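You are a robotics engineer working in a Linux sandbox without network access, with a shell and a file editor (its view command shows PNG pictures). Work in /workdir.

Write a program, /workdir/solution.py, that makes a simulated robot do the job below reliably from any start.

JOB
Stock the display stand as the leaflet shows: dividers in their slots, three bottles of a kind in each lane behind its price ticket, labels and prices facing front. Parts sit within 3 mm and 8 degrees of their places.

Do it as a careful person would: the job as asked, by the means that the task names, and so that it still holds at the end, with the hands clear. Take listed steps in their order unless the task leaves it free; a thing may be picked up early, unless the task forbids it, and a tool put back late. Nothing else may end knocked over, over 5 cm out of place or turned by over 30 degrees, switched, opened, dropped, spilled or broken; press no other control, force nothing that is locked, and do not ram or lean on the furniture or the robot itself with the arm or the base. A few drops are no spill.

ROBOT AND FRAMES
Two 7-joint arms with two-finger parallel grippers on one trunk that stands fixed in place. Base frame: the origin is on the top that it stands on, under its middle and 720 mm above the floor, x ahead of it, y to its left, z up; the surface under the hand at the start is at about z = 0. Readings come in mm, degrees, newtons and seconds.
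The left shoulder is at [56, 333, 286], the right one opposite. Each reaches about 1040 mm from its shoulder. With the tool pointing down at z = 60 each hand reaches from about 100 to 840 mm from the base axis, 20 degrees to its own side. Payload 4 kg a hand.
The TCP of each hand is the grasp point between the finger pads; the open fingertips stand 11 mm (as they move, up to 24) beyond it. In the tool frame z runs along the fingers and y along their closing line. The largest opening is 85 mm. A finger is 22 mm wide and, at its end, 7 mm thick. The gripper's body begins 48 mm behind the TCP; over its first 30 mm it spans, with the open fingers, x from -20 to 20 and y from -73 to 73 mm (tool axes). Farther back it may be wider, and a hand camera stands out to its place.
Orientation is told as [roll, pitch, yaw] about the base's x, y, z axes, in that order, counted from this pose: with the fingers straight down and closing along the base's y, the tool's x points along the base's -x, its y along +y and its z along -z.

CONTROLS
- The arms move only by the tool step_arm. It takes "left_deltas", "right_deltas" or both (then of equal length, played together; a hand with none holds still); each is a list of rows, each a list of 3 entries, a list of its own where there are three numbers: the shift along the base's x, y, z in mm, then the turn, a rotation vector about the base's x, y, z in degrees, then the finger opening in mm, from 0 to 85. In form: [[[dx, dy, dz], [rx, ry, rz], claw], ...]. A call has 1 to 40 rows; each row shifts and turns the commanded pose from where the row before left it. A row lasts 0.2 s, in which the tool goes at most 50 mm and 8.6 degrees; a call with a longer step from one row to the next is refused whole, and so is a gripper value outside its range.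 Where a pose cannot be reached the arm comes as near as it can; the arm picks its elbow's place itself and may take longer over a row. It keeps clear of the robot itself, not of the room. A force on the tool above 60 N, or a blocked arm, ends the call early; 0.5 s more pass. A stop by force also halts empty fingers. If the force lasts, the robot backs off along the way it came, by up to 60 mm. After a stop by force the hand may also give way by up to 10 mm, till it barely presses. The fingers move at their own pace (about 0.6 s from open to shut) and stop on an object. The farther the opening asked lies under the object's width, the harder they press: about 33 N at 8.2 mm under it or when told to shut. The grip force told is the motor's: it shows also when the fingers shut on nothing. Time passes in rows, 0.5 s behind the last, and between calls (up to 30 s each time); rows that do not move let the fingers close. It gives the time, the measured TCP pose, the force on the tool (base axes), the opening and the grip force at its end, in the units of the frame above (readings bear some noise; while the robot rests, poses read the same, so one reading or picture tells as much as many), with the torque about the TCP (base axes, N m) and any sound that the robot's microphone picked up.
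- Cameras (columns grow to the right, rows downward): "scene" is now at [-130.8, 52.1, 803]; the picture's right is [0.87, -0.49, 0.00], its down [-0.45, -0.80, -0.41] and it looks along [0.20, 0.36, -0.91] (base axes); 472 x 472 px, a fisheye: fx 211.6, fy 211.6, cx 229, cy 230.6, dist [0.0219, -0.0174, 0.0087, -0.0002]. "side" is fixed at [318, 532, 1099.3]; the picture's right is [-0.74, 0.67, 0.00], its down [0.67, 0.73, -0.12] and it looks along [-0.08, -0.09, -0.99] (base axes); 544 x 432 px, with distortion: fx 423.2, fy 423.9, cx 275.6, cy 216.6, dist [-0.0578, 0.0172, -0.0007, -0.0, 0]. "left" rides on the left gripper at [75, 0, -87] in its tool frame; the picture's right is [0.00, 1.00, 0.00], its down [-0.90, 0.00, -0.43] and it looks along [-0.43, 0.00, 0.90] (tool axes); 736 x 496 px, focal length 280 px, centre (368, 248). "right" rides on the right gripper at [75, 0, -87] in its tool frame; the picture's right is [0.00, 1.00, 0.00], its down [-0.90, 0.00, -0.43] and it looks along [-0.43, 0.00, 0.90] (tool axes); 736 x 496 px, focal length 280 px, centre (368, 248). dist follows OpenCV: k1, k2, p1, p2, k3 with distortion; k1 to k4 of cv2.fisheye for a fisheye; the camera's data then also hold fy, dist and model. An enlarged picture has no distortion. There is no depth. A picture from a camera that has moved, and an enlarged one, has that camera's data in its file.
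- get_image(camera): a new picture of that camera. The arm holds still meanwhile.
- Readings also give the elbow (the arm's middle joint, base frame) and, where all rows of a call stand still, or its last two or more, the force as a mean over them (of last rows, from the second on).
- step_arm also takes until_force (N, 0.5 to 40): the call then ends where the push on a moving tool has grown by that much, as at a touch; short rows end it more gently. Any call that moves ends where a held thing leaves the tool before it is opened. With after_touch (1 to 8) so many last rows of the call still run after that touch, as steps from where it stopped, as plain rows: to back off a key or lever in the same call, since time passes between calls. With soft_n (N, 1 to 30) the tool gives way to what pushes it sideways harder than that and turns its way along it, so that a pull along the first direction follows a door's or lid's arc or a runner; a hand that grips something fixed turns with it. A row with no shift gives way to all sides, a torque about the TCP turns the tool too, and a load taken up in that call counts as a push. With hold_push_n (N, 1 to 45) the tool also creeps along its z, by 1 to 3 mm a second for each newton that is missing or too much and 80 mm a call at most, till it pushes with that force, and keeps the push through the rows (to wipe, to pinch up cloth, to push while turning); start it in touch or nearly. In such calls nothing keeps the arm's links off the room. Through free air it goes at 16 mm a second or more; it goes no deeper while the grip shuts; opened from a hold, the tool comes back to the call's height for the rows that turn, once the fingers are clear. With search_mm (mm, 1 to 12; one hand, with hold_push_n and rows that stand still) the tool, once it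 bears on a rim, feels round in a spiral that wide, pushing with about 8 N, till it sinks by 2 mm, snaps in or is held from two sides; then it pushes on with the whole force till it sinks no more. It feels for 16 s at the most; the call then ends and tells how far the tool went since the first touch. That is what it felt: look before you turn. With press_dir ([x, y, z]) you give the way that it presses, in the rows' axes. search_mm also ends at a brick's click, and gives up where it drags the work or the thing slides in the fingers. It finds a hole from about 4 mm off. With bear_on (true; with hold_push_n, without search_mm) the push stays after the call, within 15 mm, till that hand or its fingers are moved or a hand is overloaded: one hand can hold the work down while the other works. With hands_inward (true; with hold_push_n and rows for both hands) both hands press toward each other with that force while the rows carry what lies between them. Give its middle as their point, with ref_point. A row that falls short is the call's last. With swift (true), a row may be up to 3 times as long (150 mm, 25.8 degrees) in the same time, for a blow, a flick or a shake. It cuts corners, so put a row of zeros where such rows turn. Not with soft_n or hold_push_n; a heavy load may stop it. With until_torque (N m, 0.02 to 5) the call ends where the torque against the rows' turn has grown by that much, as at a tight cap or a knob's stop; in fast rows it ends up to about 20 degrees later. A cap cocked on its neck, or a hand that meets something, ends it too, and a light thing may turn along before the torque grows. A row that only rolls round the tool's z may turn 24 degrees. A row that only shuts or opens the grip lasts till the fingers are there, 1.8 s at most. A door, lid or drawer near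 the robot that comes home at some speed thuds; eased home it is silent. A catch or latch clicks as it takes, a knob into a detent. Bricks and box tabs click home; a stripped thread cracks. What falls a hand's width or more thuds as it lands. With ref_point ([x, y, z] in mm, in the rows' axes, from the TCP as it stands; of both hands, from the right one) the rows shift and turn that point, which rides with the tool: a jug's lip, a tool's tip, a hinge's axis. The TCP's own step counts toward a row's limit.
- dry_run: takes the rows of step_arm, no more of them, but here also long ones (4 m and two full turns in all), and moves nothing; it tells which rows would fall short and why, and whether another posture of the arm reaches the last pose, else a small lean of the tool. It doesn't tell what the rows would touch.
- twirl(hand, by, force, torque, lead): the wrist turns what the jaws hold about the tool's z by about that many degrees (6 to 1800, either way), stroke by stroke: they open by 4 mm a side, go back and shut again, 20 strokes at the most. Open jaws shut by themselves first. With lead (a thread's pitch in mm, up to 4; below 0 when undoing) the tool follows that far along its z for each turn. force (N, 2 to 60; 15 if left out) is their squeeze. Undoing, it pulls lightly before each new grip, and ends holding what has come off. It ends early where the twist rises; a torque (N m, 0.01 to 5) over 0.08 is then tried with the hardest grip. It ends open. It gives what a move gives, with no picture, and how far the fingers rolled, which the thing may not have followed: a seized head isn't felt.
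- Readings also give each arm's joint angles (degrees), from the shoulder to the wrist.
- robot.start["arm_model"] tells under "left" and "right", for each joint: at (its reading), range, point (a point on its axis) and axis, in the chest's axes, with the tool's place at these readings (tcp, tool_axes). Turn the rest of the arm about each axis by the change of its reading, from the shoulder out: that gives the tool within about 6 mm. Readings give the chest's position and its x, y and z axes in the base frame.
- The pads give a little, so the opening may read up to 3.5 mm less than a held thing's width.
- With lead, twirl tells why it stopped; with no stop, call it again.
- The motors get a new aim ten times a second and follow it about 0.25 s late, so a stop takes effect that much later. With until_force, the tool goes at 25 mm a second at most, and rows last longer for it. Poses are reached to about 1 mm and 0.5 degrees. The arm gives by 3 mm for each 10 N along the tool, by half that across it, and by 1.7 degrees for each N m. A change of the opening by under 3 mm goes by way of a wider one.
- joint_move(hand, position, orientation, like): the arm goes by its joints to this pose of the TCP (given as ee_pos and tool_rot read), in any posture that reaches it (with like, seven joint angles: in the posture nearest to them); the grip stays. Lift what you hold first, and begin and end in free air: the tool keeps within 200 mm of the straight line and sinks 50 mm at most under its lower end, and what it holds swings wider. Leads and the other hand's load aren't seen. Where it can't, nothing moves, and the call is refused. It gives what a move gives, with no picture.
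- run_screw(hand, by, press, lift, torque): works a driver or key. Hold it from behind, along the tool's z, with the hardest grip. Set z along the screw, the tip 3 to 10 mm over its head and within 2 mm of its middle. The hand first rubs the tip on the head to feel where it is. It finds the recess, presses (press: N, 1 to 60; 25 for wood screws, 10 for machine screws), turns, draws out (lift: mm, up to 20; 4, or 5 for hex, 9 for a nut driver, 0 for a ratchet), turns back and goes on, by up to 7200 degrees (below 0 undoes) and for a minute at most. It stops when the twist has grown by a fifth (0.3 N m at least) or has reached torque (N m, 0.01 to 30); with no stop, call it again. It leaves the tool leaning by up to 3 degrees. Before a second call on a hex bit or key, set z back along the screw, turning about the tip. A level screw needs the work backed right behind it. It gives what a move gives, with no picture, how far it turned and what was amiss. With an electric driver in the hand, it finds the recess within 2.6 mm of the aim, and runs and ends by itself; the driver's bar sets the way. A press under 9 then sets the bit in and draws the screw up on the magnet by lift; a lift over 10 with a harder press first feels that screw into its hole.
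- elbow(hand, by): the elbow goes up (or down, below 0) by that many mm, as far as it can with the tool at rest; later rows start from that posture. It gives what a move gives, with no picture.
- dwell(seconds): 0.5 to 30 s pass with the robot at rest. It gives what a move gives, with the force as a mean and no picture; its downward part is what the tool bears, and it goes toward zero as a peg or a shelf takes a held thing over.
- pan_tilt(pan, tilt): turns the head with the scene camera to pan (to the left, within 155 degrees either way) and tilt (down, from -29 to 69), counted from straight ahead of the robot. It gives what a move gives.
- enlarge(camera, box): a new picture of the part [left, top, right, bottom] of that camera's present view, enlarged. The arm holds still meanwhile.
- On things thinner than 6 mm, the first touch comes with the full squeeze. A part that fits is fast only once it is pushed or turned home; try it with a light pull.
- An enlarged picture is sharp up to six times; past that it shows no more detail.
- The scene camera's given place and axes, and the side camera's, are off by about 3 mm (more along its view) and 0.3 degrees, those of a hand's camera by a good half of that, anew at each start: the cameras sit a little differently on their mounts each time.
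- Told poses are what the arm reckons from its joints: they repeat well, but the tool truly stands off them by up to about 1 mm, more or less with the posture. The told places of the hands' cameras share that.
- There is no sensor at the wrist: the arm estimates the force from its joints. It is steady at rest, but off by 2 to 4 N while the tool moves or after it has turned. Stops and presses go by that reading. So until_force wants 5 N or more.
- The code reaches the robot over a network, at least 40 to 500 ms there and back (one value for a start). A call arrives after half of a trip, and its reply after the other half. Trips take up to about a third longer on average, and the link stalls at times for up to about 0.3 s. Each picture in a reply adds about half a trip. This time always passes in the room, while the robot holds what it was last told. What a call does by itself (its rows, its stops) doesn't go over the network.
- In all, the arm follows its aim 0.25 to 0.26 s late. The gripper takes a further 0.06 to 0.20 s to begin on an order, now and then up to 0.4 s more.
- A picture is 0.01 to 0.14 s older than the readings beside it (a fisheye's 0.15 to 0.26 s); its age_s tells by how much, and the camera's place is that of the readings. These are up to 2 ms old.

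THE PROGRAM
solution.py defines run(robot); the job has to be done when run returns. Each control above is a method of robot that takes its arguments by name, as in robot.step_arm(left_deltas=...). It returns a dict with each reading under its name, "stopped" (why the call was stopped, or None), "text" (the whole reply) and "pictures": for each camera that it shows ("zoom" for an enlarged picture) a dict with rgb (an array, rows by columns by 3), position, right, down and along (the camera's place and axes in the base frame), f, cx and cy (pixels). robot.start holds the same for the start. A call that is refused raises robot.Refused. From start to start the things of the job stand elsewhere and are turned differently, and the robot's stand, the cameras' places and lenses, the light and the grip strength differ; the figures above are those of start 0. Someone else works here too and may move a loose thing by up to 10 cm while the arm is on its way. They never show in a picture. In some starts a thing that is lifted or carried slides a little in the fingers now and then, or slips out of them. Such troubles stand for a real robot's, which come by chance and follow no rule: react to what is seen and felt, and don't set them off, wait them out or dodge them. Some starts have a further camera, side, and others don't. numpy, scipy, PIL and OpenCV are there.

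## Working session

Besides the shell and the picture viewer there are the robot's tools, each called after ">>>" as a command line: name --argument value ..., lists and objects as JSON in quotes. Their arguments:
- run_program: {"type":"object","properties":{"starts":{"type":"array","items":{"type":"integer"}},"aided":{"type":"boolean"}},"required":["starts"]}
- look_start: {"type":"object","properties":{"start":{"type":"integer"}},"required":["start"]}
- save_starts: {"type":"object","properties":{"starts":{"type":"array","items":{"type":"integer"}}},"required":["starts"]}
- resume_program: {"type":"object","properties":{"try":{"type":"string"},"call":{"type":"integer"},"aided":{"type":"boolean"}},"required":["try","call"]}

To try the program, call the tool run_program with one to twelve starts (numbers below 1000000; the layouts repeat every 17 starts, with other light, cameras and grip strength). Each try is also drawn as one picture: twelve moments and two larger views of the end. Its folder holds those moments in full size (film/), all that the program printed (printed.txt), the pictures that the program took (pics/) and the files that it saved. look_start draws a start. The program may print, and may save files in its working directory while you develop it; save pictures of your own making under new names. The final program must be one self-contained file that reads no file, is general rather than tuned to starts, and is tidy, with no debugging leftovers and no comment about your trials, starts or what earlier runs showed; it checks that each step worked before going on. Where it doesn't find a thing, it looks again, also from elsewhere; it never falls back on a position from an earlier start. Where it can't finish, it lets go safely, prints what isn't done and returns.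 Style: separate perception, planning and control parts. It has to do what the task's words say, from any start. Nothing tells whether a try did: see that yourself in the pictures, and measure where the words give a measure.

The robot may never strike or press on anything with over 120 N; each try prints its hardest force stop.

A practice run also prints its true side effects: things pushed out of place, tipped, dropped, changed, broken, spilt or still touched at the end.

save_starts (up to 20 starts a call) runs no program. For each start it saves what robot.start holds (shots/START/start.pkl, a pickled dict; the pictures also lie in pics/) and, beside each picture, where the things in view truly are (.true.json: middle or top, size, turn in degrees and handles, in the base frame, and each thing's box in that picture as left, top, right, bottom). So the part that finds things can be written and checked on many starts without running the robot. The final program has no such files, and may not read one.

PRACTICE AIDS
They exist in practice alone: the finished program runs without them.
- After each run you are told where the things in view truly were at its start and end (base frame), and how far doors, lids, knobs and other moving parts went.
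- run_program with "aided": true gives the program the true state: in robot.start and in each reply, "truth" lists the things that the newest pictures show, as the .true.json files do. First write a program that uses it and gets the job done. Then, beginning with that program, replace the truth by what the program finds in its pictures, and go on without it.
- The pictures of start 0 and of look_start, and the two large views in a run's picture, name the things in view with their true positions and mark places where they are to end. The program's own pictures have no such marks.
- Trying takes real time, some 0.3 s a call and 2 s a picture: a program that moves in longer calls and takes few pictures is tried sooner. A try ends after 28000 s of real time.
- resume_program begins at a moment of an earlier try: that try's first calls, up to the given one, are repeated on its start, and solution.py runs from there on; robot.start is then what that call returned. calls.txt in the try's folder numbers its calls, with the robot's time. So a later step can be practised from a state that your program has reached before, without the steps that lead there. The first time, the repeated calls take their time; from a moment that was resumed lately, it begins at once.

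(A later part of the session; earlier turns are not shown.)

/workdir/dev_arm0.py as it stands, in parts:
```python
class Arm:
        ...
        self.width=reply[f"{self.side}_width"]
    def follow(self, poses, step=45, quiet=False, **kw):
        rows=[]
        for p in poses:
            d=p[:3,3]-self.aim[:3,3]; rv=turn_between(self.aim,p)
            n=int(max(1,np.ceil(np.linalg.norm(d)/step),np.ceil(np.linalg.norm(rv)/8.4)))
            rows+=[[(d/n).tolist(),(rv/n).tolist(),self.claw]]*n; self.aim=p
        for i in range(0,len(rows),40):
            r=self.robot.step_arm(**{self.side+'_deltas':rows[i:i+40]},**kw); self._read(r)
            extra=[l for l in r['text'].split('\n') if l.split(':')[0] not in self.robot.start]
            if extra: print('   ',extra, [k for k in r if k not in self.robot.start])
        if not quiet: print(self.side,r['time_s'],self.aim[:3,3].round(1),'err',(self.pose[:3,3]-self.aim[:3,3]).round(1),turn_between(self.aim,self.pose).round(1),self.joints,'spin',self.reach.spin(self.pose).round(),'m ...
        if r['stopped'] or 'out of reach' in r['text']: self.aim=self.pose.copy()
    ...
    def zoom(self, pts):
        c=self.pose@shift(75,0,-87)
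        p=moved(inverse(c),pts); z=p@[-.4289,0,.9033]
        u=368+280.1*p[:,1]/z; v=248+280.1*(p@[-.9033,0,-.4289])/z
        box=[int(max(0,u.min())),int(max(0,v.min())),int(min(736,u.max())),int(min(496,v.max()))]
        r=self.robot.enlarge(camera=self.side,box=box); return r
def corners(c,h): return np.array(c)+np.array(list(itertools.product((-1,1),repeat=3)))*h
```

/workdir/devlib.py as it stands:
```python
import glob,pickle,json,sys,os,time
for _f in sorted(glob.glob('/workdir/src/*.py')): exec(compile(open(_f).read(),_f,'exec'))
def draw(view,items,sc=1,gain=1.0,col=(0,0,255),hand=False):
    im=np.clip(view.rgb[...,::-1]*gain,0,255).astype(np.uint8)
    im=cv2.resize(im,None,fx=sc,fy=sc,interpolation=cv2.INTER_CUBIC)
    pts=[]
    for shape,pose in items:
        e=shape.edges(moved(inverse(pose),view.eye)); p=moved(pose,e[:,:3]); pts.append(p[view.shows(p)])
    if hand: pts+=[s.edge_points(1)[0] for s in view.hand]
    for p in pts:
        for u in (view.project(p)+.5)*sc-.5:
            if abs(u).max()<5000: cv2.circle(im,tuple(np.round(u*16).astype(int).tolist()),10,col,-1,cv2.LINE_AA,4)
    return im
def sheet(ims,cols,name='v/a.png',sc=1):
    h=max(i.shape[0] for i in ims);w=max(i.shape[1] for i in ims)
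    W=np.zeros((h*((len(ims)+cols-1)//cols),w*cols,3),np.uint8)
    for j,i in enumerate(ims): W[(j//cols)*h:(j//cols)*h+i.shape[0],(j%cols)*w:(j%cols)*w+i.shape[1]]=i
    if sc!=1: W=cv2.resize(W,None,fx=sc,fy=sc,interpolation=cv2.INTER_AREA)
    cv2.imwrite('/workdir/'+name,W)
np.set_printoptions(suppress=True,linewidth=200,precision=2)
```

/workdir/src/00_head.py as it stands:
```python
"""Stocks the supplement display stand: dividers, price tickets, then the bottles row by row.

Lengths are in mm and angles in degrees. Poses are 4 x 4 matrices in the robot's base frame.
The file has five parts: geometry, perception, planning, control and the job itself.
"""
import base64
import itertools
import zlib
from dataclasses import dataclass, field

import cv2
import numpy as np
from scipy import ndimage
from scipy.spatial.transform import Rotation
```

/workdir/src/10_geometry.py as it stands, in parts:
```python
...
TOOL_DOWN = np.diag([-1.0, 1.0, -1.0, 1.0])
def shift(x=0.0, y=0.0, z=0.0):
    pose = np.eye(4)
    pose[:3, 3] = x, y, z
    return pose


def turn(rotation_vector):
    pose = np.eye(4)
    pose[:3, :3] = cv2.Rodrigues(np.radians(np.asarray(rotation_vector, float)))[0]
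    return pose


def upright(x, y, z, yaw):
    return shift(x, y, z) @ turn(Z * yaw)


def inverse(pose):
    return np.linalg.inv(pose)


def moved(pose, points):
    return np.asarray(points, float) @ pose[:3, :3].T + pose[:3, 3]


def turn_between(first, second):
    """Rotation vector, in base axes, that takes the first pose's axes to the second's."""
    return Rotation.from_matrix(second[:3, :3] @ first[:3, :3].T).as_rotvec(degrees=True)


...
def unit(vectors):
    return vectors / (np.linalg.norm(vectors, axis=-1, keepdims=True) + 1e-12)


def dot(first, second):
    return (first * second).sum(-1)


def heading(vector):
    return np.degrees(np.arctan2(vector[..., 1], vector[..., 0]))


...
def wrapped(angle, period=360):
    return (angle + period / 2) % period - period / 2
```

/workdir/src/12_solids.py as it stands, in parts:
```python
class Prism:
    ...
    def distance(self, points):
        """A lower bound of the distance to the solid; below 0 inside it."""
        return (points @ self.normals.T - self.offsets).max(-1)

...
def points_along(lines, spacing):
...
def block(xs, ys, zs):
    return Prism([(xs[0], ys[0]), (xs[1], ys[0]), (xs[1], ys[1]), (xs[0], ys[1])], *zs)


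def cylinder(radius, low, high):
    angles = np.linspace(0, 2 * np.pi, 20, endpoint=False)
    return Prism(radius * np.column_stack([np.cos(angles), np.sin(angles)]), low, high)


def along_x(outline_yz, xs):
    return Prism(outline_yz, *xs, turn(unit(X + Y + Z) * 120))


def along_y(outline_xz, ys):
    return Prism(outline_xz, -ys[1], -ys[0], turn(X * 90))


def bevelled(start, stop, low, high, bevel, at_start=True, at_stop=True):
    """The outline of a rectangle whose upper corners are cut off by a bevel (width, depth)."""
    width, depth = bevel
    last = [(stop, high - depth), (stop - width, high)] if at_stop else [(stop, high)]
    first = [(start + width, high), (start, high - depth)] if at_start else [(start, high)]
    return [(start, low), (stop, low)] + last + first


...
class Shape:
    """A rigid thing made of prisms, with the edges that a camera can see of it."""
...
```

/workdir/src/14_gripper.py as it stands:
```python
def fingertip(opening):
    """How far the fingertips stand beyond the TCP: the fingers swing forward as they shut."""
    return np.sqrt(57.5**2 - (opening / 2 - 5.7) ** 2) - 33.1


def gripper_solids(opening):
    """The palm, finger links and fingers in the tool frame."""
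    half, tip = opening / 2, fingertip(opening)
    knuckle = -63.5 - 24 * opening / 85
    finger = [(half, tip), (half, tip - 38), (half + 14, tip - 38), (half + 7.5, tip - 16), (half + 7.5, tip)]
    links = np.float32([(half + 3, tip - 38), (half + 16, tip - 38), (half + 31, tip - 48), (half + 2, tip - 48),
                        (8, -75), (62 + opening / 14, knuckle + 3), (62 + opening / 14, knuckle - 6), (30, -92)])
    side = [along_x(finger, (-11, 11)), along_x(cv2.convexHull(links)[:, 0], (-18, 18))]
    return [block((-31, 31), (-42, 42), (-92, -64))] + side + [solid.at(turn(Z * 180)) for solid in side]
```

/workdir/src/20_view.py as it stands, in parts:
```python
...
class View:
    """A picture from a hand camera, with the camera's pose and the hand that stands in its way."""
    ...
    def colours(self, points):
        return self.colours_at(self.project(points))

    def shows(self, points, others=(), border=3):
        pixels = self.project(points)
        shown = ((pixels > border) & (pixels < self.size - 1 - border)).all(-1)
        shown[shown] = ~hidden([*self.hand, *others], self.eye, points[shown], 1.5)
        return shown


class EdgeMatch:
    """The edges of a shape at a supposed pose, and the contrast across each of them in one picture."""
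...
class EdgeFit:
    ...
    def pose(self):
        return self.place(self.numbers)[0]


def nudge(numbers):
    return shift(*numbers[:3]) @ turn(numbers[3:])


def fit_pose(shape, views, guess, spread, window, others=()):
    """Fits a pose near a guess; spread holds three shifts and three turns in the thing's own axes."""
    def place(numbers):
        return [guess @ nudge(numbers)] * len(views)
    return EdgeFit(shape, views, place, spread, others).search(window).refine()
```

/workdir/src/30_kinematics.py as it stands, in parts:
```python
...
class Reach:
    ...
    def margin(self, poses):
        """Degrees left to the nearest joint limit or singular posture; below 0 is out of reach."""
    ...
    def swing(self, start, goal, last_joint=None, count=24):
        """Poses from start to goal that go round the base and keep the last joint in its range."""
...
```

View /workdir/v/a.png

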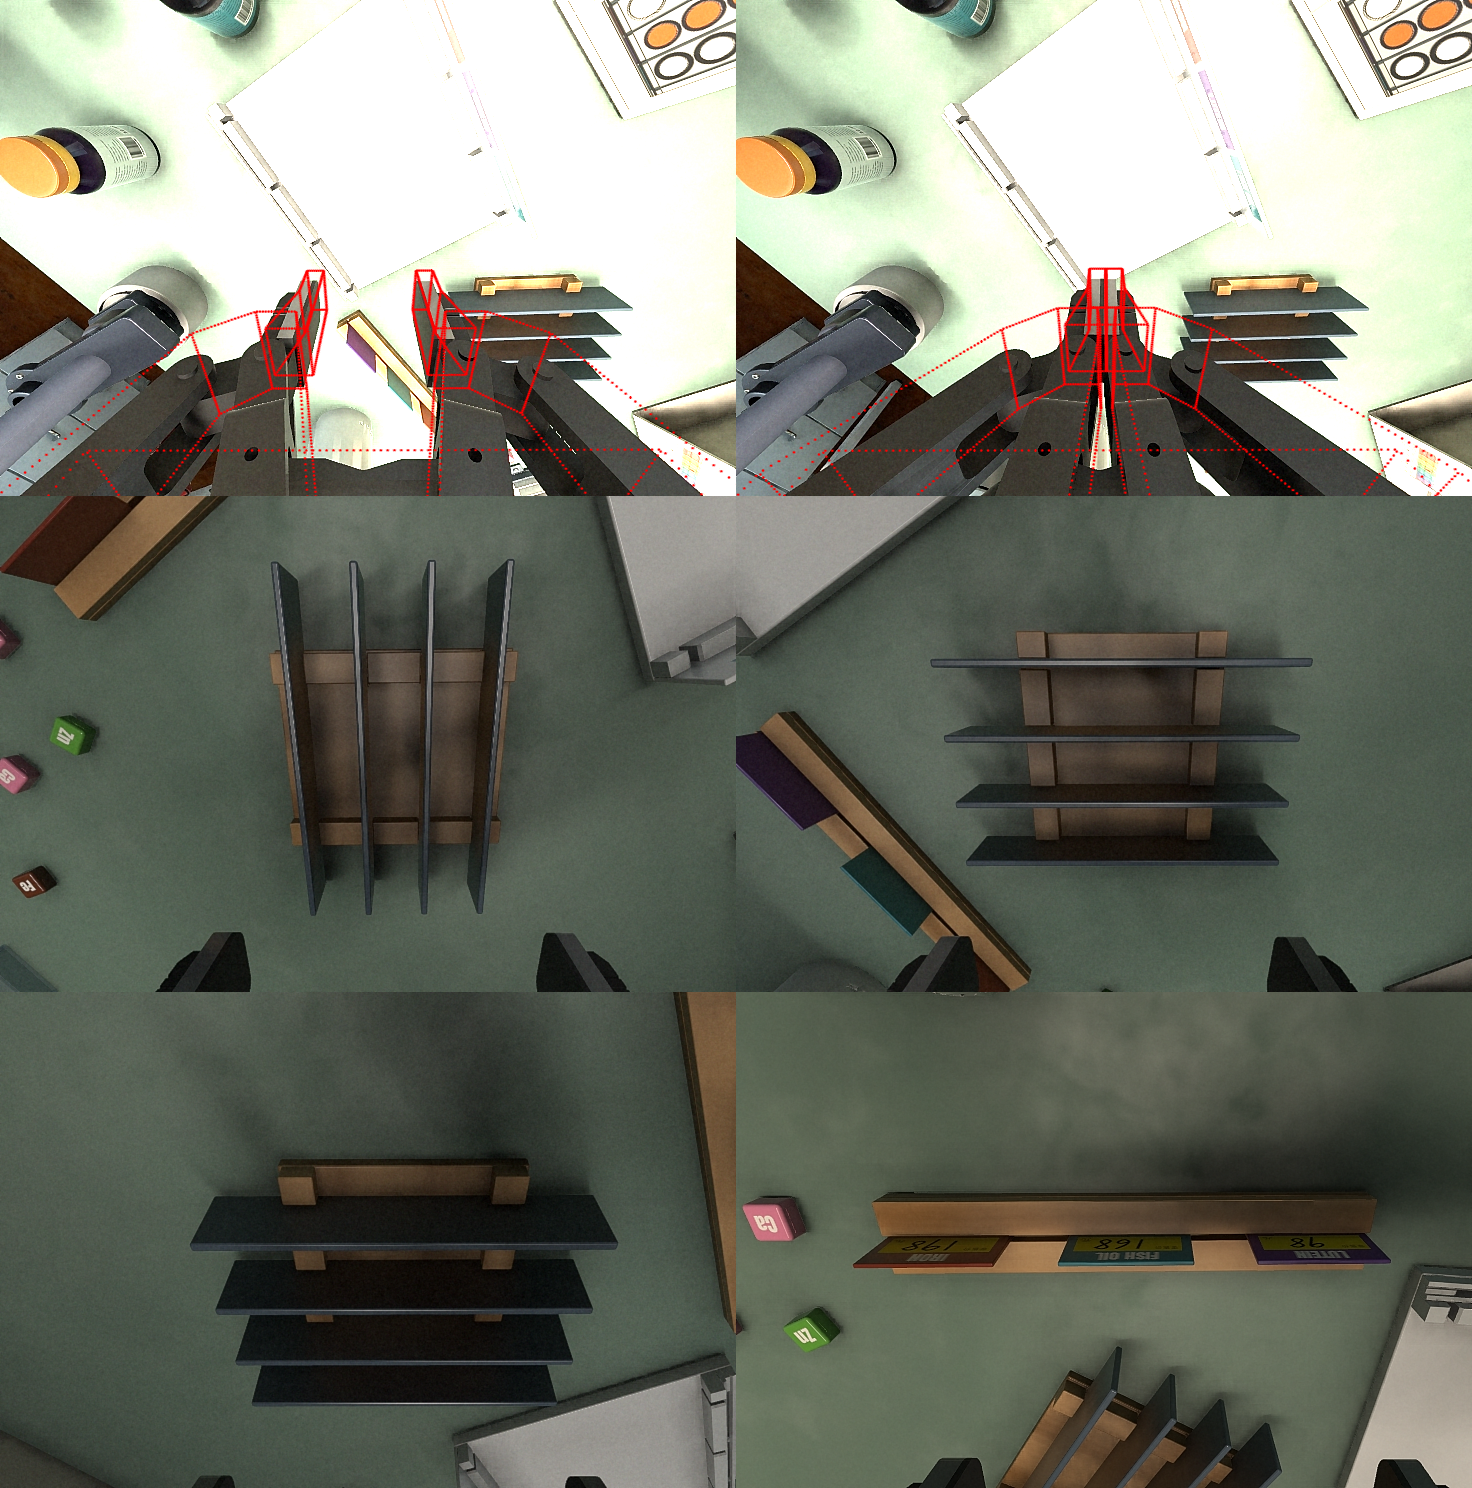

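```bash
cd /workdir
cat > dev_a.py <<'E'
import pickle
def run(robot):
    L,R=Arm(robot,'left'),Arm(robot,'right')
    log=[]
    def shot(a,tag,pts=None,**kw):
        r=a.zoom(pts) if pts is not None else robot.get_image(camera=a.side)
        pic=list(r['pictures'].values())[0]
        log.append(dict(tag=tag,side=a.side,tool=a.pose.copy(),pic=pic,truth=r.get('truth'),**kw))
    def view(a,x,y,z,yaw,ahead=-25,tilt=0,z0=0):
        T=upright(x,y,z0,yaw)@turn(-Y*tilt)@shift(-ahead,0,z)@TOOL_DOWN
        if a.reach.margin(T)<0 or T[2,3]<160: return False
        c=moved(T,[[75,0,-87],[0,0,-300],[0,0,0]])
        if c[:,0].min()<170 or c[:,0].max()>560: return False
        a.swing(T); return True
    th=robot.start['truth']; th=th['things'] if isinstance(th,dict) else th
    S=[t for t in th if 'stand' in t['name']][0]['centre']
    R.swing(upright(100,-700,330,0 if R.joints[6]<0 else 180)@TOOL_DOWN)
    for yaw in (0,90,180,270):
        if view(L,S[0],S[1],215,yaw): shot(L,'stand',corners(S,[110,125,40]))
    for t in th:
        if 'bottle' in t['name']:
            c=t['centre']; n=0
            for yaw in (30,90,150,210,270,330):
                if n<3 and view(L,c[0],c[1],125,yaw,-45,30,50): shot(L,'bottle',corners(c,[33,33,c[2]+3]),thing=t); n+=1
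    pickle.dump(log,open('log.pkl','wb'))
E
sed -i 's/quiet=False/quiet=True/; s/if extra: print.*/if "out of reach" in r["text"]: print(extra)/' dev_arm0.py; cat src/00_head.py src/10_geometry.py src/30_kinematics.py dev_arm0.py dev_a.py > solution.py
```

```text
(no output)
```

>>> run_program --starts '[10,3]' --aided true

```text
start 10: the program ran to its end; ended at 126 s after 51 calls; force stops 0; side effects: none; picture: runs/005_start10/film.png
truly, at the start (base frame, mm): display stand middle [286.0, -155.0, 37.0], turned -90.0 degrees; lane divider middle [406.0, -348.0, 30.0], turned -93.0 degrees; lane divider middle [404.0, -384.0, 30.0], turned -93.0 degrees; lane divider middle [402.0, -420.0, 30.0], turned -93.0 degrees; lane divider middle [400.0, -456.0, 30.0], turned -93.0 degrees; price ticket middle [183.0, -335.0, 29.0], turned -81.0 degrees; price ticket middle [197.0, -422.0, 29.0], turned -81.0 degrees; sealed lutein bottle middle [235.0, 49.0, 51.0], turned -17.0 degrees; sealed iron bottle middle [108.0, 0.0, 57.0], turned -139.0 degrees; sealed fish oil bottle middle [133.0, 157.0, 47.0], turned -54.0 degrees; sealed fish oil bottle middle [360.0, 23.0, 47.0], turned -116.0 degrees; sealed lutein bottle middle [253.0, 142.0, 51.0], turned 5.0 degrees; sealed iron bottle middle [331.0, 274.0, 57.0], turned -176.0 degrees; sealed iron bottle middle [448.0, 29.0, 57.0], turned -19.0 degrees; sealed fish oil bottle middle [432.0, 120.0, 47.0], turned -66.0 degrees; sealed lutein bottle middle [425.0, 224.0, 51.0], turned -70.0 degrees
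truly, at the end (base frame, mm): display stand middle [286.0, -155.0, 37.0], turned -90.0 degrees; lane divider middle [406.0, -348.0, 30.0], turned -93.0 degrees; lane divider middle [404.0, -384.0, 30.0], turned -93.0 degrees; lane divider middle [402.0, -420.0, 30.0], turned -93.0 degrees; lane divider middle [400.0, -456.0, 30.0], turned -93.0 degrees; price ticket middle [211.0, -509.0, 29.0], turned -81.0 degrees; price ticket middle [183.0, -335.0, 29.0], turned -81.0 degrees; price ticket middle [197.0, -422.0, 29.0], turned -81.0 degrees; sealed lutein bottle middle [235.0, 49.0, 51.0], turned -17.0 degrees; sealed iron bottle middle [108.0, 0.0, 57.0], turned -139.0 degrees; sealed fish oil bottle middle [133.0, 157.0, 47.0], turned -54.0 degrees; sealed fish oil bottle middle [360.0, 23.0, 47.0], turned -116.0 degrees; sealed lutein bottle middle [253.0, 142.0, 51.0], turned 5.0 degrees; sealed iron bottle middle [331.0, 274.0, 57.0], turned -176.0 degrees; sealed iron bottle middle [448.0, 29.0, 57.0], turned -19.0 degrees; sealed fish oil bottle middle [432.0, 120.0, 47.0], turned -66.0 degrees

start 3: the program ran to its end; ended at 110 s after 50 calls; force stops 0; side effects: none; picture: runs/005_start3/film.png
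truly, at the start (base frame, mm): display stand middle [369.0, 348.0, 37.0], turned -89.0 degrees; lane divider middle [370.0, 142.0, 30.0], turned -93.0 degrees; lane divider middle [368.0, 106.0, 30.0], turned -93.0 degrees; lane divider middle [366.0, 70.0, 30.0], turned -93.0 degrees; lane divider middle [364.0, 34.0, 30.0], turned -93.0 degrees; price ticket middle [167.0, 9.0, 29.0], turned -68.0 degrees; price ticket middle [100.0, 172.0, 29.0], turned -68.0 degrees; price ticket middle [134.0, 91.0, 29.0], turned -68.0 degrees; sealed lutein bottle middle [196.0, 552.0, 51.0], turned -60.0 degrees; sealed iron bottle middle [108.0, 550.0, 57.0], turned 169.0 degrees; sealed fish oil bottle middle [211.0, 738.0, 47.0], turned -40.0 degrees; sealed fish oil bottle middle [323.0, 540.0, 47.0], turned -125.0 degrees; sealed lutein bottle middle [286.0, 656.0, 51.0], turned 1.0 degrees; sealed iron bottle middle [332.0, 749.0, 57.0], turned -94.0 degrees; sealed iron bottle middle [419.0, 544.0, 57.0], turned -27.0 degrees; sealed fish oil bottle middle [495.0, 640.0, 47.0], turned 177.0 degrees
truly, at the end (base frame, mm): display stand middle [369.0, 348.0, 37.0], turned -89.0 degrees; lane divider middle [370.0, 142.0, 30.0], turned -93.0 degrees; lane divider middle [368.0, 106.0, 30.0], turned -93.0 degrees; lane divider middle [366.0, 70.0, 30.0], turned -93.0 degrees; lane divider middle [364.0, 34.0, 30.0], turned -93.0 degrees; price ticket middle [167.0, 9.0, 29.0], turned -68.0 degrees; price ticket middle [100.0, 172.0, 29.0], turned -68.0 degrees; price ticket middle [134.0, 91.0, 29.0], turned -68.0 degrees; sealed lutein bottle middle [196.0, 552.0, 51.0], turned -60.0 degrees; sealed iron bottle middle [108.0, 550.0, 57.0], turned 169.0 degrees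; sealed fish oil bottle middle [211.0, 738.0, 47.0], turned -40.0 degrees; sealed fish oil bottle middle [323.0, 540.0, 47.0], turned -125.0 degrees; sealed lutein bottle middle [286.0, 656.0, 51.0], turned 1.0 degrees; sealed iron bottle middle [332.0, 749.0, 57.0], turned -94.0 degrees; sealed iron bottle middle [419.0, 544.0, 57.0], turned -27.0 degrees; sealed fish oil bottle middle [495.0, 640.0, 47.0], turned 177.0 degrees
```

```bash
cd /workdir; cat > src/16_parts.py <<'E'
# The stand's frame: x to the right and y to the back as a customer sees it, z up from the table.
# A part's frame has its origin under its middle, and the stand's axes once it is in its place.
STAND_FLOOR = 14.0
STAND_MIDDLE = 3.5
SLOTS = (-102.0, -34.0, 34.0, 102.0)
LANES = (-68.0, 0.0, 68.0)
CHANNEL = -95.95


def stand_shape():
    def between(centres, half_gap, top):
        xs = [-116] + [x + side * half_gap for x in centres for side in (-1, 1)] + [116]
        return [bevelled(a, b, STAND_FLOOR, top, (1.5, 1.5), a > -116, b < 116) for a, b in zip(xs[::2], xs[1::2])]

    across = (-116, 116)
    solids = [block(across, (-101.5, 101.5), (0, STAND_FLOOR)), block(across, (98.7, 101.5), (STAND_FLOOR, 74)),
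              along_x(bevelled(-101.5, -97.5, STAND_FLOOR, 23.2, (1.5, 1.5), at_start=False), across),
              along_x(bevelled(-94.4, -91.7, STAND_FLOOR, 23.2, (1.25, 1.5), at_stop=False), across)]
    solids += [along_y(outline, ys) for outline in between(SLOTS, 2.4, 32.2) for ys in ((-91.7, -82.8), (89.4, 98.7))]
    solids += [along_y(outline, (-97.5, -94.4)) for outline in between(LANES, 30.75, 23.2)]
    return Shape(solids, spacing=2.0, lowest_edge=0.5)


STAND = stand_shape()


E
cat >> src/20_view.py <<'E'
def find_mount(views, stand):
    """The camera's offset on its mount, from views of the stand with the hand turned differently.

    Returns the offset in tool axes and the disagreement, in mm, that is left between the views.
    """
    seen = [fit_pose(STAND, [view], stand, (3.5, 3.5, 3.5, 0.25, 0.25, 0.6), 12).pose for view in views]
    seen = [fit_pose(STAND, [view], pose, (1, 1, 1, 0.2, 0.2, 0.2), 4).pose for view, pose in zip(views, seen)]
    in_camera = [view.told @ inverse(view.pose) @ pose for view, pose in zip(views, seen)]
    marks = np.array([(x, y, 30) for x in (-116, 116) for y in (-100, 100)])
    spread = np.array([2.5, 2.5, 4, 0.2, 0.2, 0.2, 10, 10, 0.2, 0.1, 0.1, 5])

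    def mount(numbers):
        return shift(*CAMERA) @ nudge(numbers[:6]) @ shift(*-CAMERA)

    def errors(numbers):
        expected = moved(stand @ nudge(numbers[6:]), marks)
        return np.ravel([moved(view.tool @ mount(numbers) @ inverse(view.tool) @ pose, marks) - expected
                         for view, pose in zip(views, in_camera)])

    numbers = optimize.least_squares(lambda n: np.r_[errors(n) / 0.3, n / spread], np.zeros(12)).x
    return mount(numbers), abs(errors(numbers)).max()


E
sed -i 's/from scipy import ndimage/from scipy import ndimage, optimize/' src/00_head.py
sed -i '1i CAMERA = np.array([75.0, 0.0, -87.0])\n\n' src/14_gripper.py
cat > t4.py <<'E'
exec(open('devlib.py').read())
out=[]
for run,S in(('005_start10',upright(286,-155,0,-90)),('005_start3',upright(369,348,0,-89))):
    log=pickle.load(open(f'runs/{run}/log.pkl','rb'))
    V=[View(l['pic'],l['tool'],85) for l in log if l['tag']=='stand']
    M,e=find_mount(V,S); print(len(V),moved(M,CAMERA)-CAMERA,turn_between(np.eye(4),M),e)
    for l in log:
        if l['tag']=='bottle': l['mount']=M; out.append(l)
pickle.dump(out,open('bottles.pkl','wb'))
ims=[]
for k in('iron','lutein','fish'):
    B=[l for l in out if k in l['thing']['name']]; print(k,len(B))
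    for l in B[:7]:
        im=l['pic']['rgb'][::-1,::-1,::-1]; ims.append(cv2.resize(im,None,fx=420/im.shape[0],fy=420/im.shape[0],interpolation=cv2.INTER_AREA))
print(im.shape)
ims=[i[:,max(0,i.shape[1]//2-135):i.shape[1]//2+135] for i in ims]
sheet(ims,7)
E
python3 t4.py
```

```text
4 [-1.68  0.11  0.91] [-0.05 -0.07 -0.  ] 0.23253245551978807
3 [ 0.25 -0.42  2.23] [ 0.   -0.19  0.  ] 0.33639403842954607
iron 12
lutein 15
fish 15
(496, 736, 3)
```

View /workdir/v/a.png

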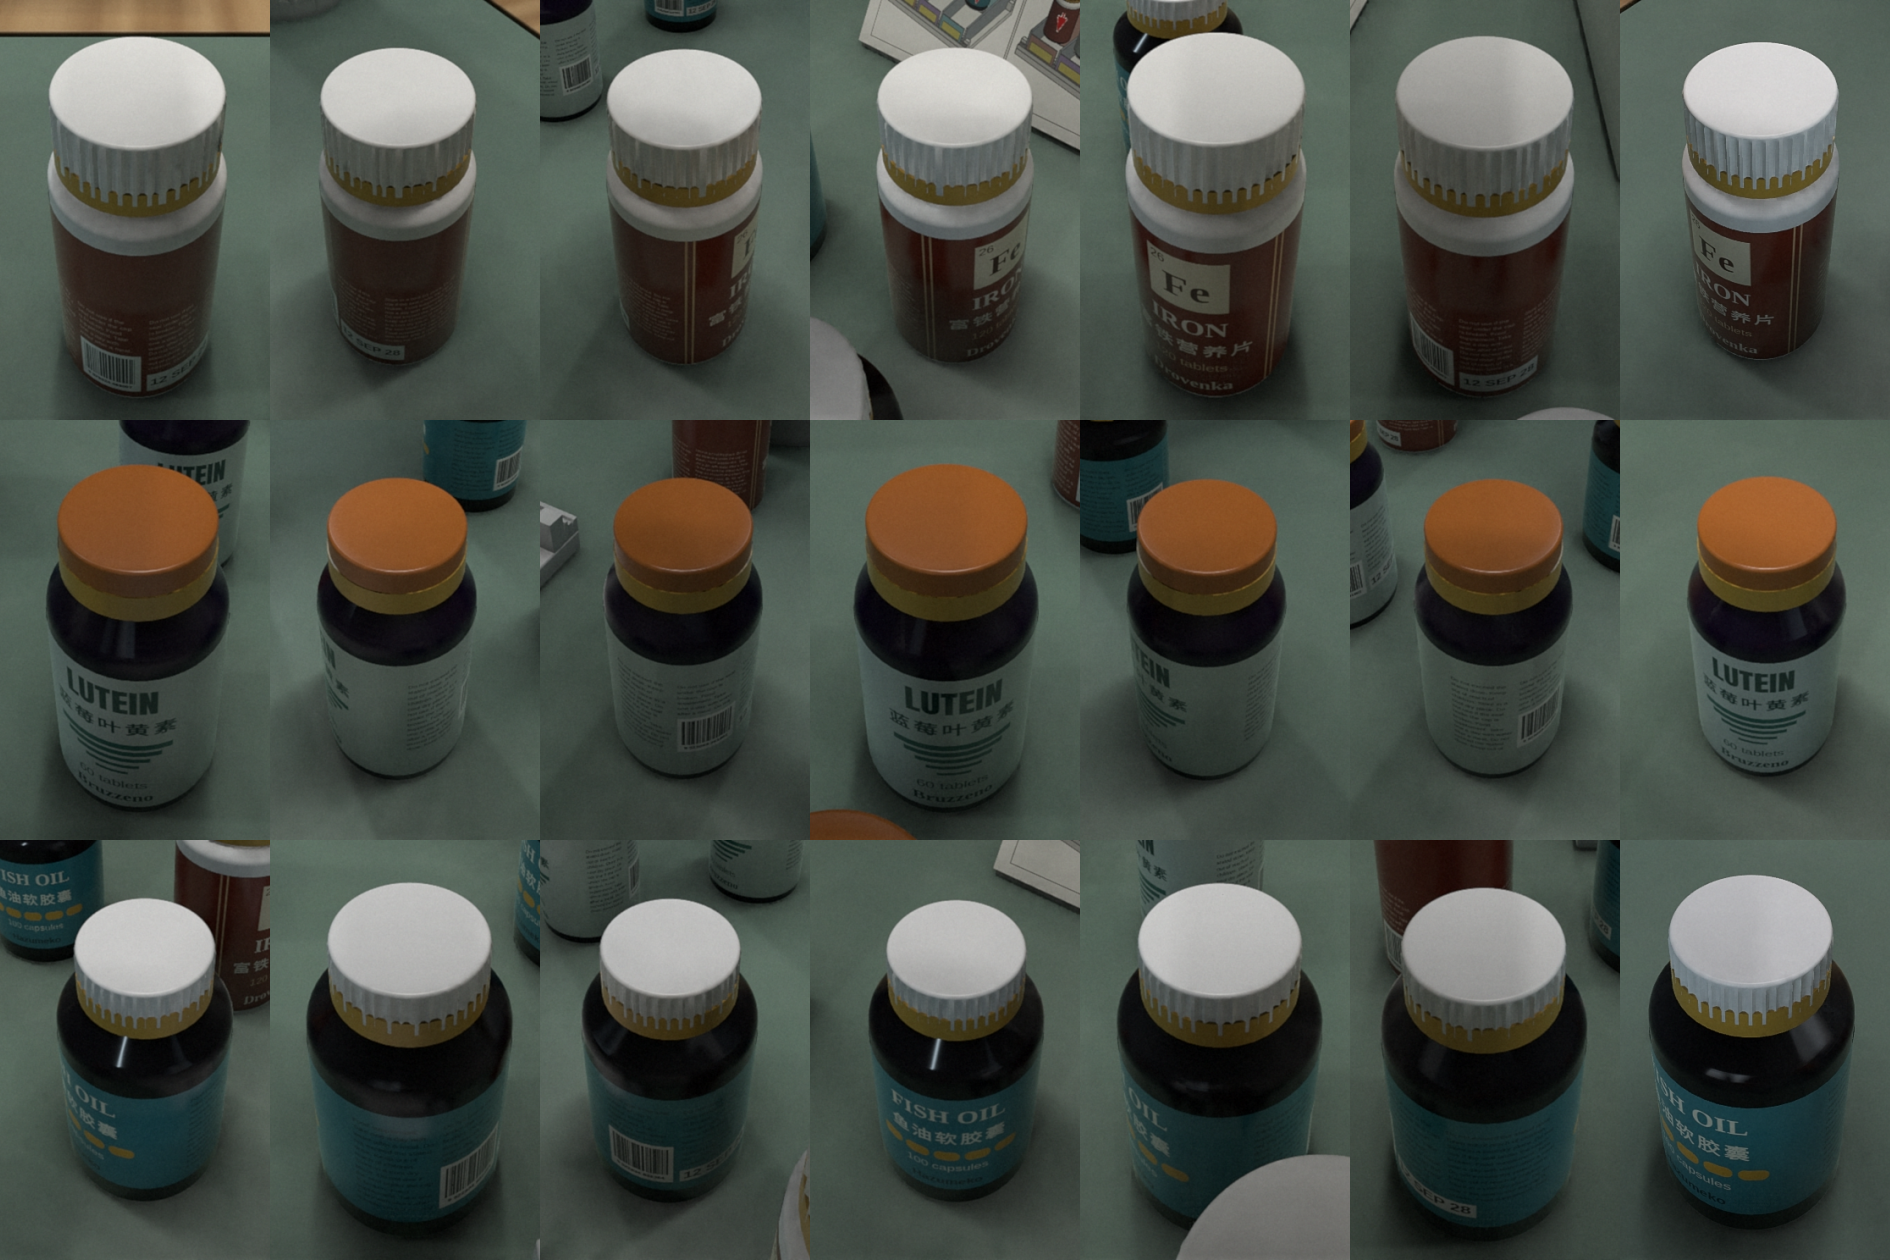

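```bash
cd /workdir; cat >> src/12_solids.py <<'E'
class BottleShape(Shape):
    """A round bottle: its edges are rings, and outlines that depend on where the eye is."""

    def __init__(self, radius, label, shoulder, cap_radius, cap):
        self.radius, self.label, self.cap_radius, self.cap, self.height = radius, label, cap_radius, cap, cap[1]
        super().__init__([cylinder(radius, 0, shoulder), cylinder(cap_radius, shoulder, self.height)], spacing=200)
        angles = np.linspace(0, 2 * np.pi, 90, endpoint=False)
        outward = np.column_stack([np.cos(angles), np.sin(angles), 0 * angles])
        rings = [(cap_radius, self.height), (radius, label[0]), (radius, label[1])]
        self._edges = np.vstack([np.hstack([r * outward + z * Z, np.cross(Z, outward)]) for r, z in rings])

    def edges(self, eye):
        edges, lines = [super().edges(eye)], []
        for radius, heights in ((self.radius, self.label), (self.cap_radius, self.cap)):
            if np.hypot(*eye[:2]) > radius + 3:
                aside = np.degrees(np.arccos(radius / np.hypot(*eye[:2])))
                ends = [(radius, 0, z) for z in heights]
                lines += [moved(turn(Z * (heading(eye) + angle)), ends) for angle in (-aside, aside)]
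        if lines:
            edges.append(np.hstack(points_along(lines, 1.5)))
        return np.vstack(edges)


E
cat > t5.py <<'E'
exec(open('devlib.py').read())
B=pickle.load(open('bottles.pkl','rb'))
G={'iron':[25.8,4,75,80,22.7,90,113],'lutein':[25.3,5,62,68,20.7,84,101],'fish':[27.3,9,55,62,19.3,80,94]}
mk=lambda g:BottleShape(g[0],(g[1],g[2]),g[3],g[4],(g[5],g[6]))
ims=[]
for k,g in G.items():
    L=[l for l in B if k in l['thing']['name']]
    V=[View(l['pic'],l['tool'],85,l['mount']) for l in L]
    P0=[upright(*l['thing']['centre'][:2],0,l['thing']['yaw']) for l in L]
    g=np.array(g,float)
    for it in range(4):
        F=[fit_pose(mk(g),[v],T,[2,2,.3,.05,.05,.001],6) for v,T in zip(V,P0)]
        for j in (0,1,2,4,6):
            def sc(x):
                h=g.copy();h[j]=x; s=mk(h); ms=[EdgeMatch(v,s,f.pose,(),.3) for v,f in zip(V,F)]
                return np.mean([np.sqrt(m.contrast[:,m.steps]).mean() for m in ms])
            xs=g[j]+(np.arange(-5,5.1,.4) if j in(1,2) and it==0 else np.arange(-.4,.41,.1))
            g[j]=max(xs,key=sc)
    print(k,g,np.array([f.support for f in F]),np.mean([f.numbers for f in F],0))
    a=np.radians(np.arange(720)/2+90); z=np.arange(80,0,-.25)
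    acc=0;ws=0
    for v,f in zip(V,F):
        p=np.stack(np.broadcast_arrays(g[0]*np.cos(a),g[0]*np.sin(a),z[:,None]),-1); n=p*[1,1,0]/g[0]
        e=moved(inverse(f.pose),v.eye); w=np.clip(dot(n,unit((e-p)*[1,1,0]))-.3,0,1)[...,None]**2
        acc=acc+w*v.colours(moved(f.pose,p)); ws=ws+w
    ims.append(np.clip(acc/(ws+1e-6)*2,0,255).astype(np.uint8)[...,::-1])
sheet(ims,2)
E
python3 t5.py
```

```text
iron [ 26.    3.2  77.   80.   23.1  90.  112.9] [0.79 0.8  0.82 0.74 0.8  0.77 0.89 0.82 0.86 0.81 0.94 0.88] [-0.02  0.1   0.44  0.   -0.   -0.  ]
lutein [ 25.6   5.6  68.1  68.   20.5  84.  100.9] [0.78 0.76 0.7  0.79 0.75 0.72 0.73 0.78 0.83 0.88 0.85 0.86 0.91 0.89 0.75] [ 0.59 -0.1  -0.09  0.    0.   -0.  ]
fish [27.3  9.1 58.7 62.  19.7 80.  93.8] [0.61 0.7  0.64 0.58 0.59 0.71 0.69 0.74 0.7  0.71 0.72 0.73 0.69 0.68 0.78] [-0.28  0.41  0.11 -0.   -0.   -0.  ]
```

View /workdir/v/a.png

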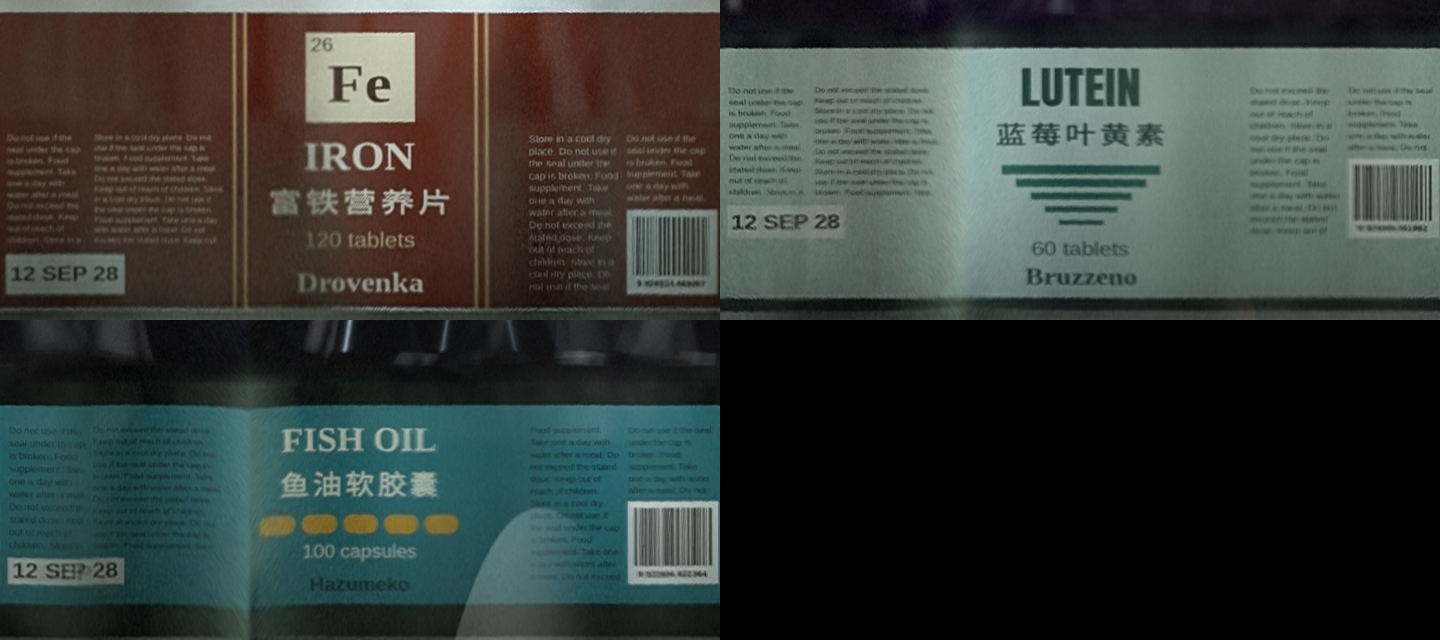

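```bash
cd /workdir; cat >> src/12_solids.py <<'E'
class PlateShape(Shape):
    """A thin plate standing in its xz plane. Its edges are rounded, so only its outline is sharp."""

    def __init__(self, length, thickness, height, rounding):
        self.length, self.thickness, self.height = length, thickness, height
        outline = bevelled(-thickness / 2, thickness / 2, 0, height, (rounding, rounding))
        super().__init__([along_x(outline, (-length / 2, length / 2))], spacing=0.7)

    def edges(self, eye):
        edges = super().edges(eye)
        return edges[self.solids[0].distance(edges[:, :3] + 0.2 * unit(edges[:, :3] - eye)) > 0]


E
cat >> src/16_parts.py <<'E'
DIVIDER = PlateShape(189.0, 4.0, 44.0, 0.6)
TICKET = PlateShape(60.0, 2.2, 42.0, 0.3)


@dataclass(eq=False)
class Product:
    """A kind of bottle. The print on its label is a list of patches: from and to in degrees round
    the bottle from its front, from and to in height, and how much lighter than the label's ground."""
    name: str
    bottle: BottleShape
    pitch: float
    print: list


IRON = Product("iron", BottleShape(26.0, (3.2, 77.0), 83, 23.0, (90, 113.0)), 53.7, [
    (-27.5, 27.5, 49.5, 71.8, 1), (-16, 16, 54, 64, 0.7), (-27, 27, 37.3, 44.5, 0.55), (-45, 45, 26, 33.3, 0.5),
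    (-27.5, 27.5, 18, 22, 0.25), (-32, 32, 6.8, 11.7, 0.45), (-63.5, -56, 0, 80, 0.4), (56, 63.5, 0, 80, 0.4),
    (-176, -69, 18, 46.5, 0.08), (84, 176, 7, 46.5, 0.08), (-177, -117.5, 6.5, 16.5, 1), (-174, -121, 9.5, 13.7, 0.7),
    (133.5, 178.5, 6.5, 27.5, 1), (137, 175, 11, 25.8, 0.65)])
LUTEIN = Product("lutein", BottleShape(25.5, (5.6, 68.1), 74, 20.6, (84, 101.0)), 52.7, [
    (-29, 30, 53.3, 63, -0.75), (-42, 42, 43.3, 49.5, -0.35), (-39, 40, 36.4, 38.7, -0.8), (-32, 33, 33.2, 35.2, -0.8),
    (-25, 26, 30, 31.7, -0.8), (-18, 19, 26.8, 28.3, -0.8), (-11, 12, 23.7, 25, -0.8), (-24, 24, 16, 19.8, -0.2),
    (-27, 28, 8.8, 13, -0.45), (-176, -138, 30.5, 58.5, -0.13), (-133, -74, 31, 58.5, -0.15), (85, 127, 21, 58.5, -0.13),
    (134, 176, 42, 58.5, -0.13), (-177, -118, 20.5, 28.5, 0.2), (-174, -120, 22.7, 26.6, -0.35),
    (133.5, 178.5, 20.5, 40.3, 0.25), (137, 175, 25, 38.7, -0.45)])
FISH_OIL = Product("fish oil", BottleShape(27.3, (9.1, 58.7), 66, 19.7, (80, 94.0)), 56.6, [
    (-39, 39, 47, 53, 0.45), (-40, 40, 35.5, 42, 0.5), (-25, 28, 20.3, 24, 0.25),
    *[(middle - 8.5, middle + 8.5, 26.7, 31.3, 0.7) for middle in (-41, -20.5, 0, 20.5, 41)],
    (-176, -72, 22, 53.5, -0.06), (85, 176, 16, 53.5, -0.06), (-25, 26, 12, 16, -0.1),
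    (-176.5, -118, 14, 20.5, 1), (-174, -120, 15.3, 19.3, 0.65), (133.5, 178.5, 14, 34.7, 1), (137, 175, 18.6, 33, 0.45)])
PRODUCTS = (IRON, LUTEIN, FISH_OIL)


@dataclass(eq=False)
class Part:
    """A divider, ticket or bottle, or the place of one."""
    shape: Shape
    product: Product
    pose: np.ndarray

    @property
    def is_bottle(self):
        return isinstance(self.shape, BottleShape)

    @property
    def name(self):
        return f"{self.product.name} {'bottle' if self.is_bottle else 'ticket'}" if self.product else "divider"

    @property
    def middle(self):
        return moved(self.pose, Z * self.shape.height / 2)

    @property
    def solids(self):
        return self.shape.at(self.pose)

    def at(self, pose):
        return Part(self.shape, self.product, pose)


def leaflet_places(products):
    """The parts' places in the stand's frame, in the leaflet's order, for the lanes' products."""
    lanes = list(zip(LANES, products))
    return ([Part(DIVIDER, None, upright(x, STAND_MIDDLE, STAND_FLOOR, 90)) for x in SLOTS]
            + [Part(TICKET, product, shift(x, CHANNEL, STAND_FLOOR)) for x, product in lanes]
            + [Part(product.bottle, product, shift(x, STAND_MIDDLE + row * product.pitch, STAND_FLOOR))
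               for row in (1, 0, -1) for x, product in lanes])


E
cat > src/22_label.py <<'E'
def label_print(product, angles, heights):
    """The label's print, unrolled, with a row for each height and a column for each angle."""
    def share(values, start, stop):
        return np.clip(np.minimum(values - start, stop - values) / (values[1] - values[0]) + 0.5, 0, 1)

    picture = np.zeros((len(heights), len(angles)))
    for left, right, low, high, lightness in product.print:
        picture += np.outer(share(heights, low, high), share(angles, left, right)) * (lightness - picture)
    return picture


def read_label(bottle, views, others=(), within=180):
    """How far the label is turned from the front of the bottle's pose, and how clear that is (0 to 1)."""
    angles = np.arange(-180.0, 180, 2)
    heights = np.arange(bottle.shape.label[0] + 4, bottle.shape.label[1] - 4, 1.5)
    around, up = np.meshgrid(np.radians(angles), heights)
    outward = np.stack([np.sin(around), -np.cos(around), 0 * up], -1)
    points = moved(bottle.pose, bottle.shape.radius * outward + up[..., None] * Z)
    printed, evidence = label_print(bottle.product, angles, heights), np.zeros(len(angles))
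    for view in views:
        sight = moved(inverse(bottle.pose), view.eye) - moved(inverse(bottle.pose), points)
        seen = dot(outward, unit(sight * [1, 1, 0])) > 0.35
        seen[seen] = view.shows(points[seen], others)
        if seen.sum() < 300:
            continue
        scale = view.focal / np.linalg.norm(sight[seen], axis=1).mean()
        facing = dot(outward, unit(sight))[seen]
        blurred = ndimage.gaussian_filter(printed, (0.55 / (scale * facing.mean()), 0.9 / scale + 0.5), mode=("nearest", "wrap"))
        rows, columns = np.nonzero(seen)
        turned = blurred[rows[:, None], (columns[:, None] - (angles // 2).astype(int)) % len(angles)]
        lightness = np.log(ndimage.gaussian_filter(view.colours(points) @ [0.45, 0.4, 0.15], 0.6)[seen].clip(0) + 25)
        shading = np.column_stack([wave(k * around[seen]) for k in (1, 2) for wave in (np.sin, np.cos)]
                                  + [(up[seen] / 50) ** k for k in range(3)])
        basis = np.linalg.qr(shading * facing[:, None])[0]
        signals = np.column_stack([lightness, turned]) * facing[:, None]
        signals = unit((signals - basis @ (basis.T @ signals)).T)
        likeness = np.clip(signals[1:] @ signals[0], 0, 0.97)
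        evidence -= np.sqrt(min(facing.sum() * scale**2, 1500)) * np.log(1 - likeness**2)
    best = np.argmax(evidence * (abs(angles) <= within))
    before, here, after = evidence[[best - 1, best, (best + 1) % len(angles)]]
    rival = evidence[abs(wrapped(angles - angles[best])) > 20].max()
    angle = angles[best] + np.clip((after - before) / max(2 * here - before - after, 1e-9), -1, 1)
    return angle, max(0.0, (here - rival) / (here + 5))


E
cat > t5.py <<'E'
exec(open('devlib.py').read())
B=pickle.load(open('bottles.pkl','rb'))
for pr in PRODUCTS:
    out=[]
    for l in B:
        if pr.name not in l['thing']['name']: continue
        v=View(l['pic'],l['tool'],85,l['mount'])
        f=fit_pose(pr.bottle,[v],upright(*l['thing']['centre'][:2],0,l['thing']['yaw']),[2,2,.3,.05,.05,.001],6)
        out.append(read_label(Part(pr.bottle,pr,f.pose),[v]))
    print(np.array(out).T)
E
python3 t5.py
```

```text
[[-0.   -0.09 -0.3  -0.59 -0.31 -0.95 -0.05 -0.11  0.12 -0.1   0.16 -0.3 ]
 [ 0.77  0.76  0.78  0.75  0.79  0.76  0.81  0.67  0.63  0.79  0.68  0.71]]
[[-0.63 -1.8  -0.95  0.25 -0.99 -0.66 -0.77 -1.55 -1.72 -0.16 -2.06 -0.12 -0.14 -0.21 -0.5 ]
 [ 0.68  0.79  0.73  0.64  0.79  0.8   0.67  0.81  0.37  0.63  0.8   0.49  0.66  0.82  0.6 ]]
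[[ -1.61  -0.37  -0.02  -0.43 -67.34  -0.16  -0.99   1.32   0.4   -0.58  -0.2    1.32  -0.04   0.02  -2.21]
 [  0.67   0.8    0.72   0.5    0.43   0.66   0.49   0.76   0.69   0.76   0.73   0.56   0.68   0.42   0.71]]
```

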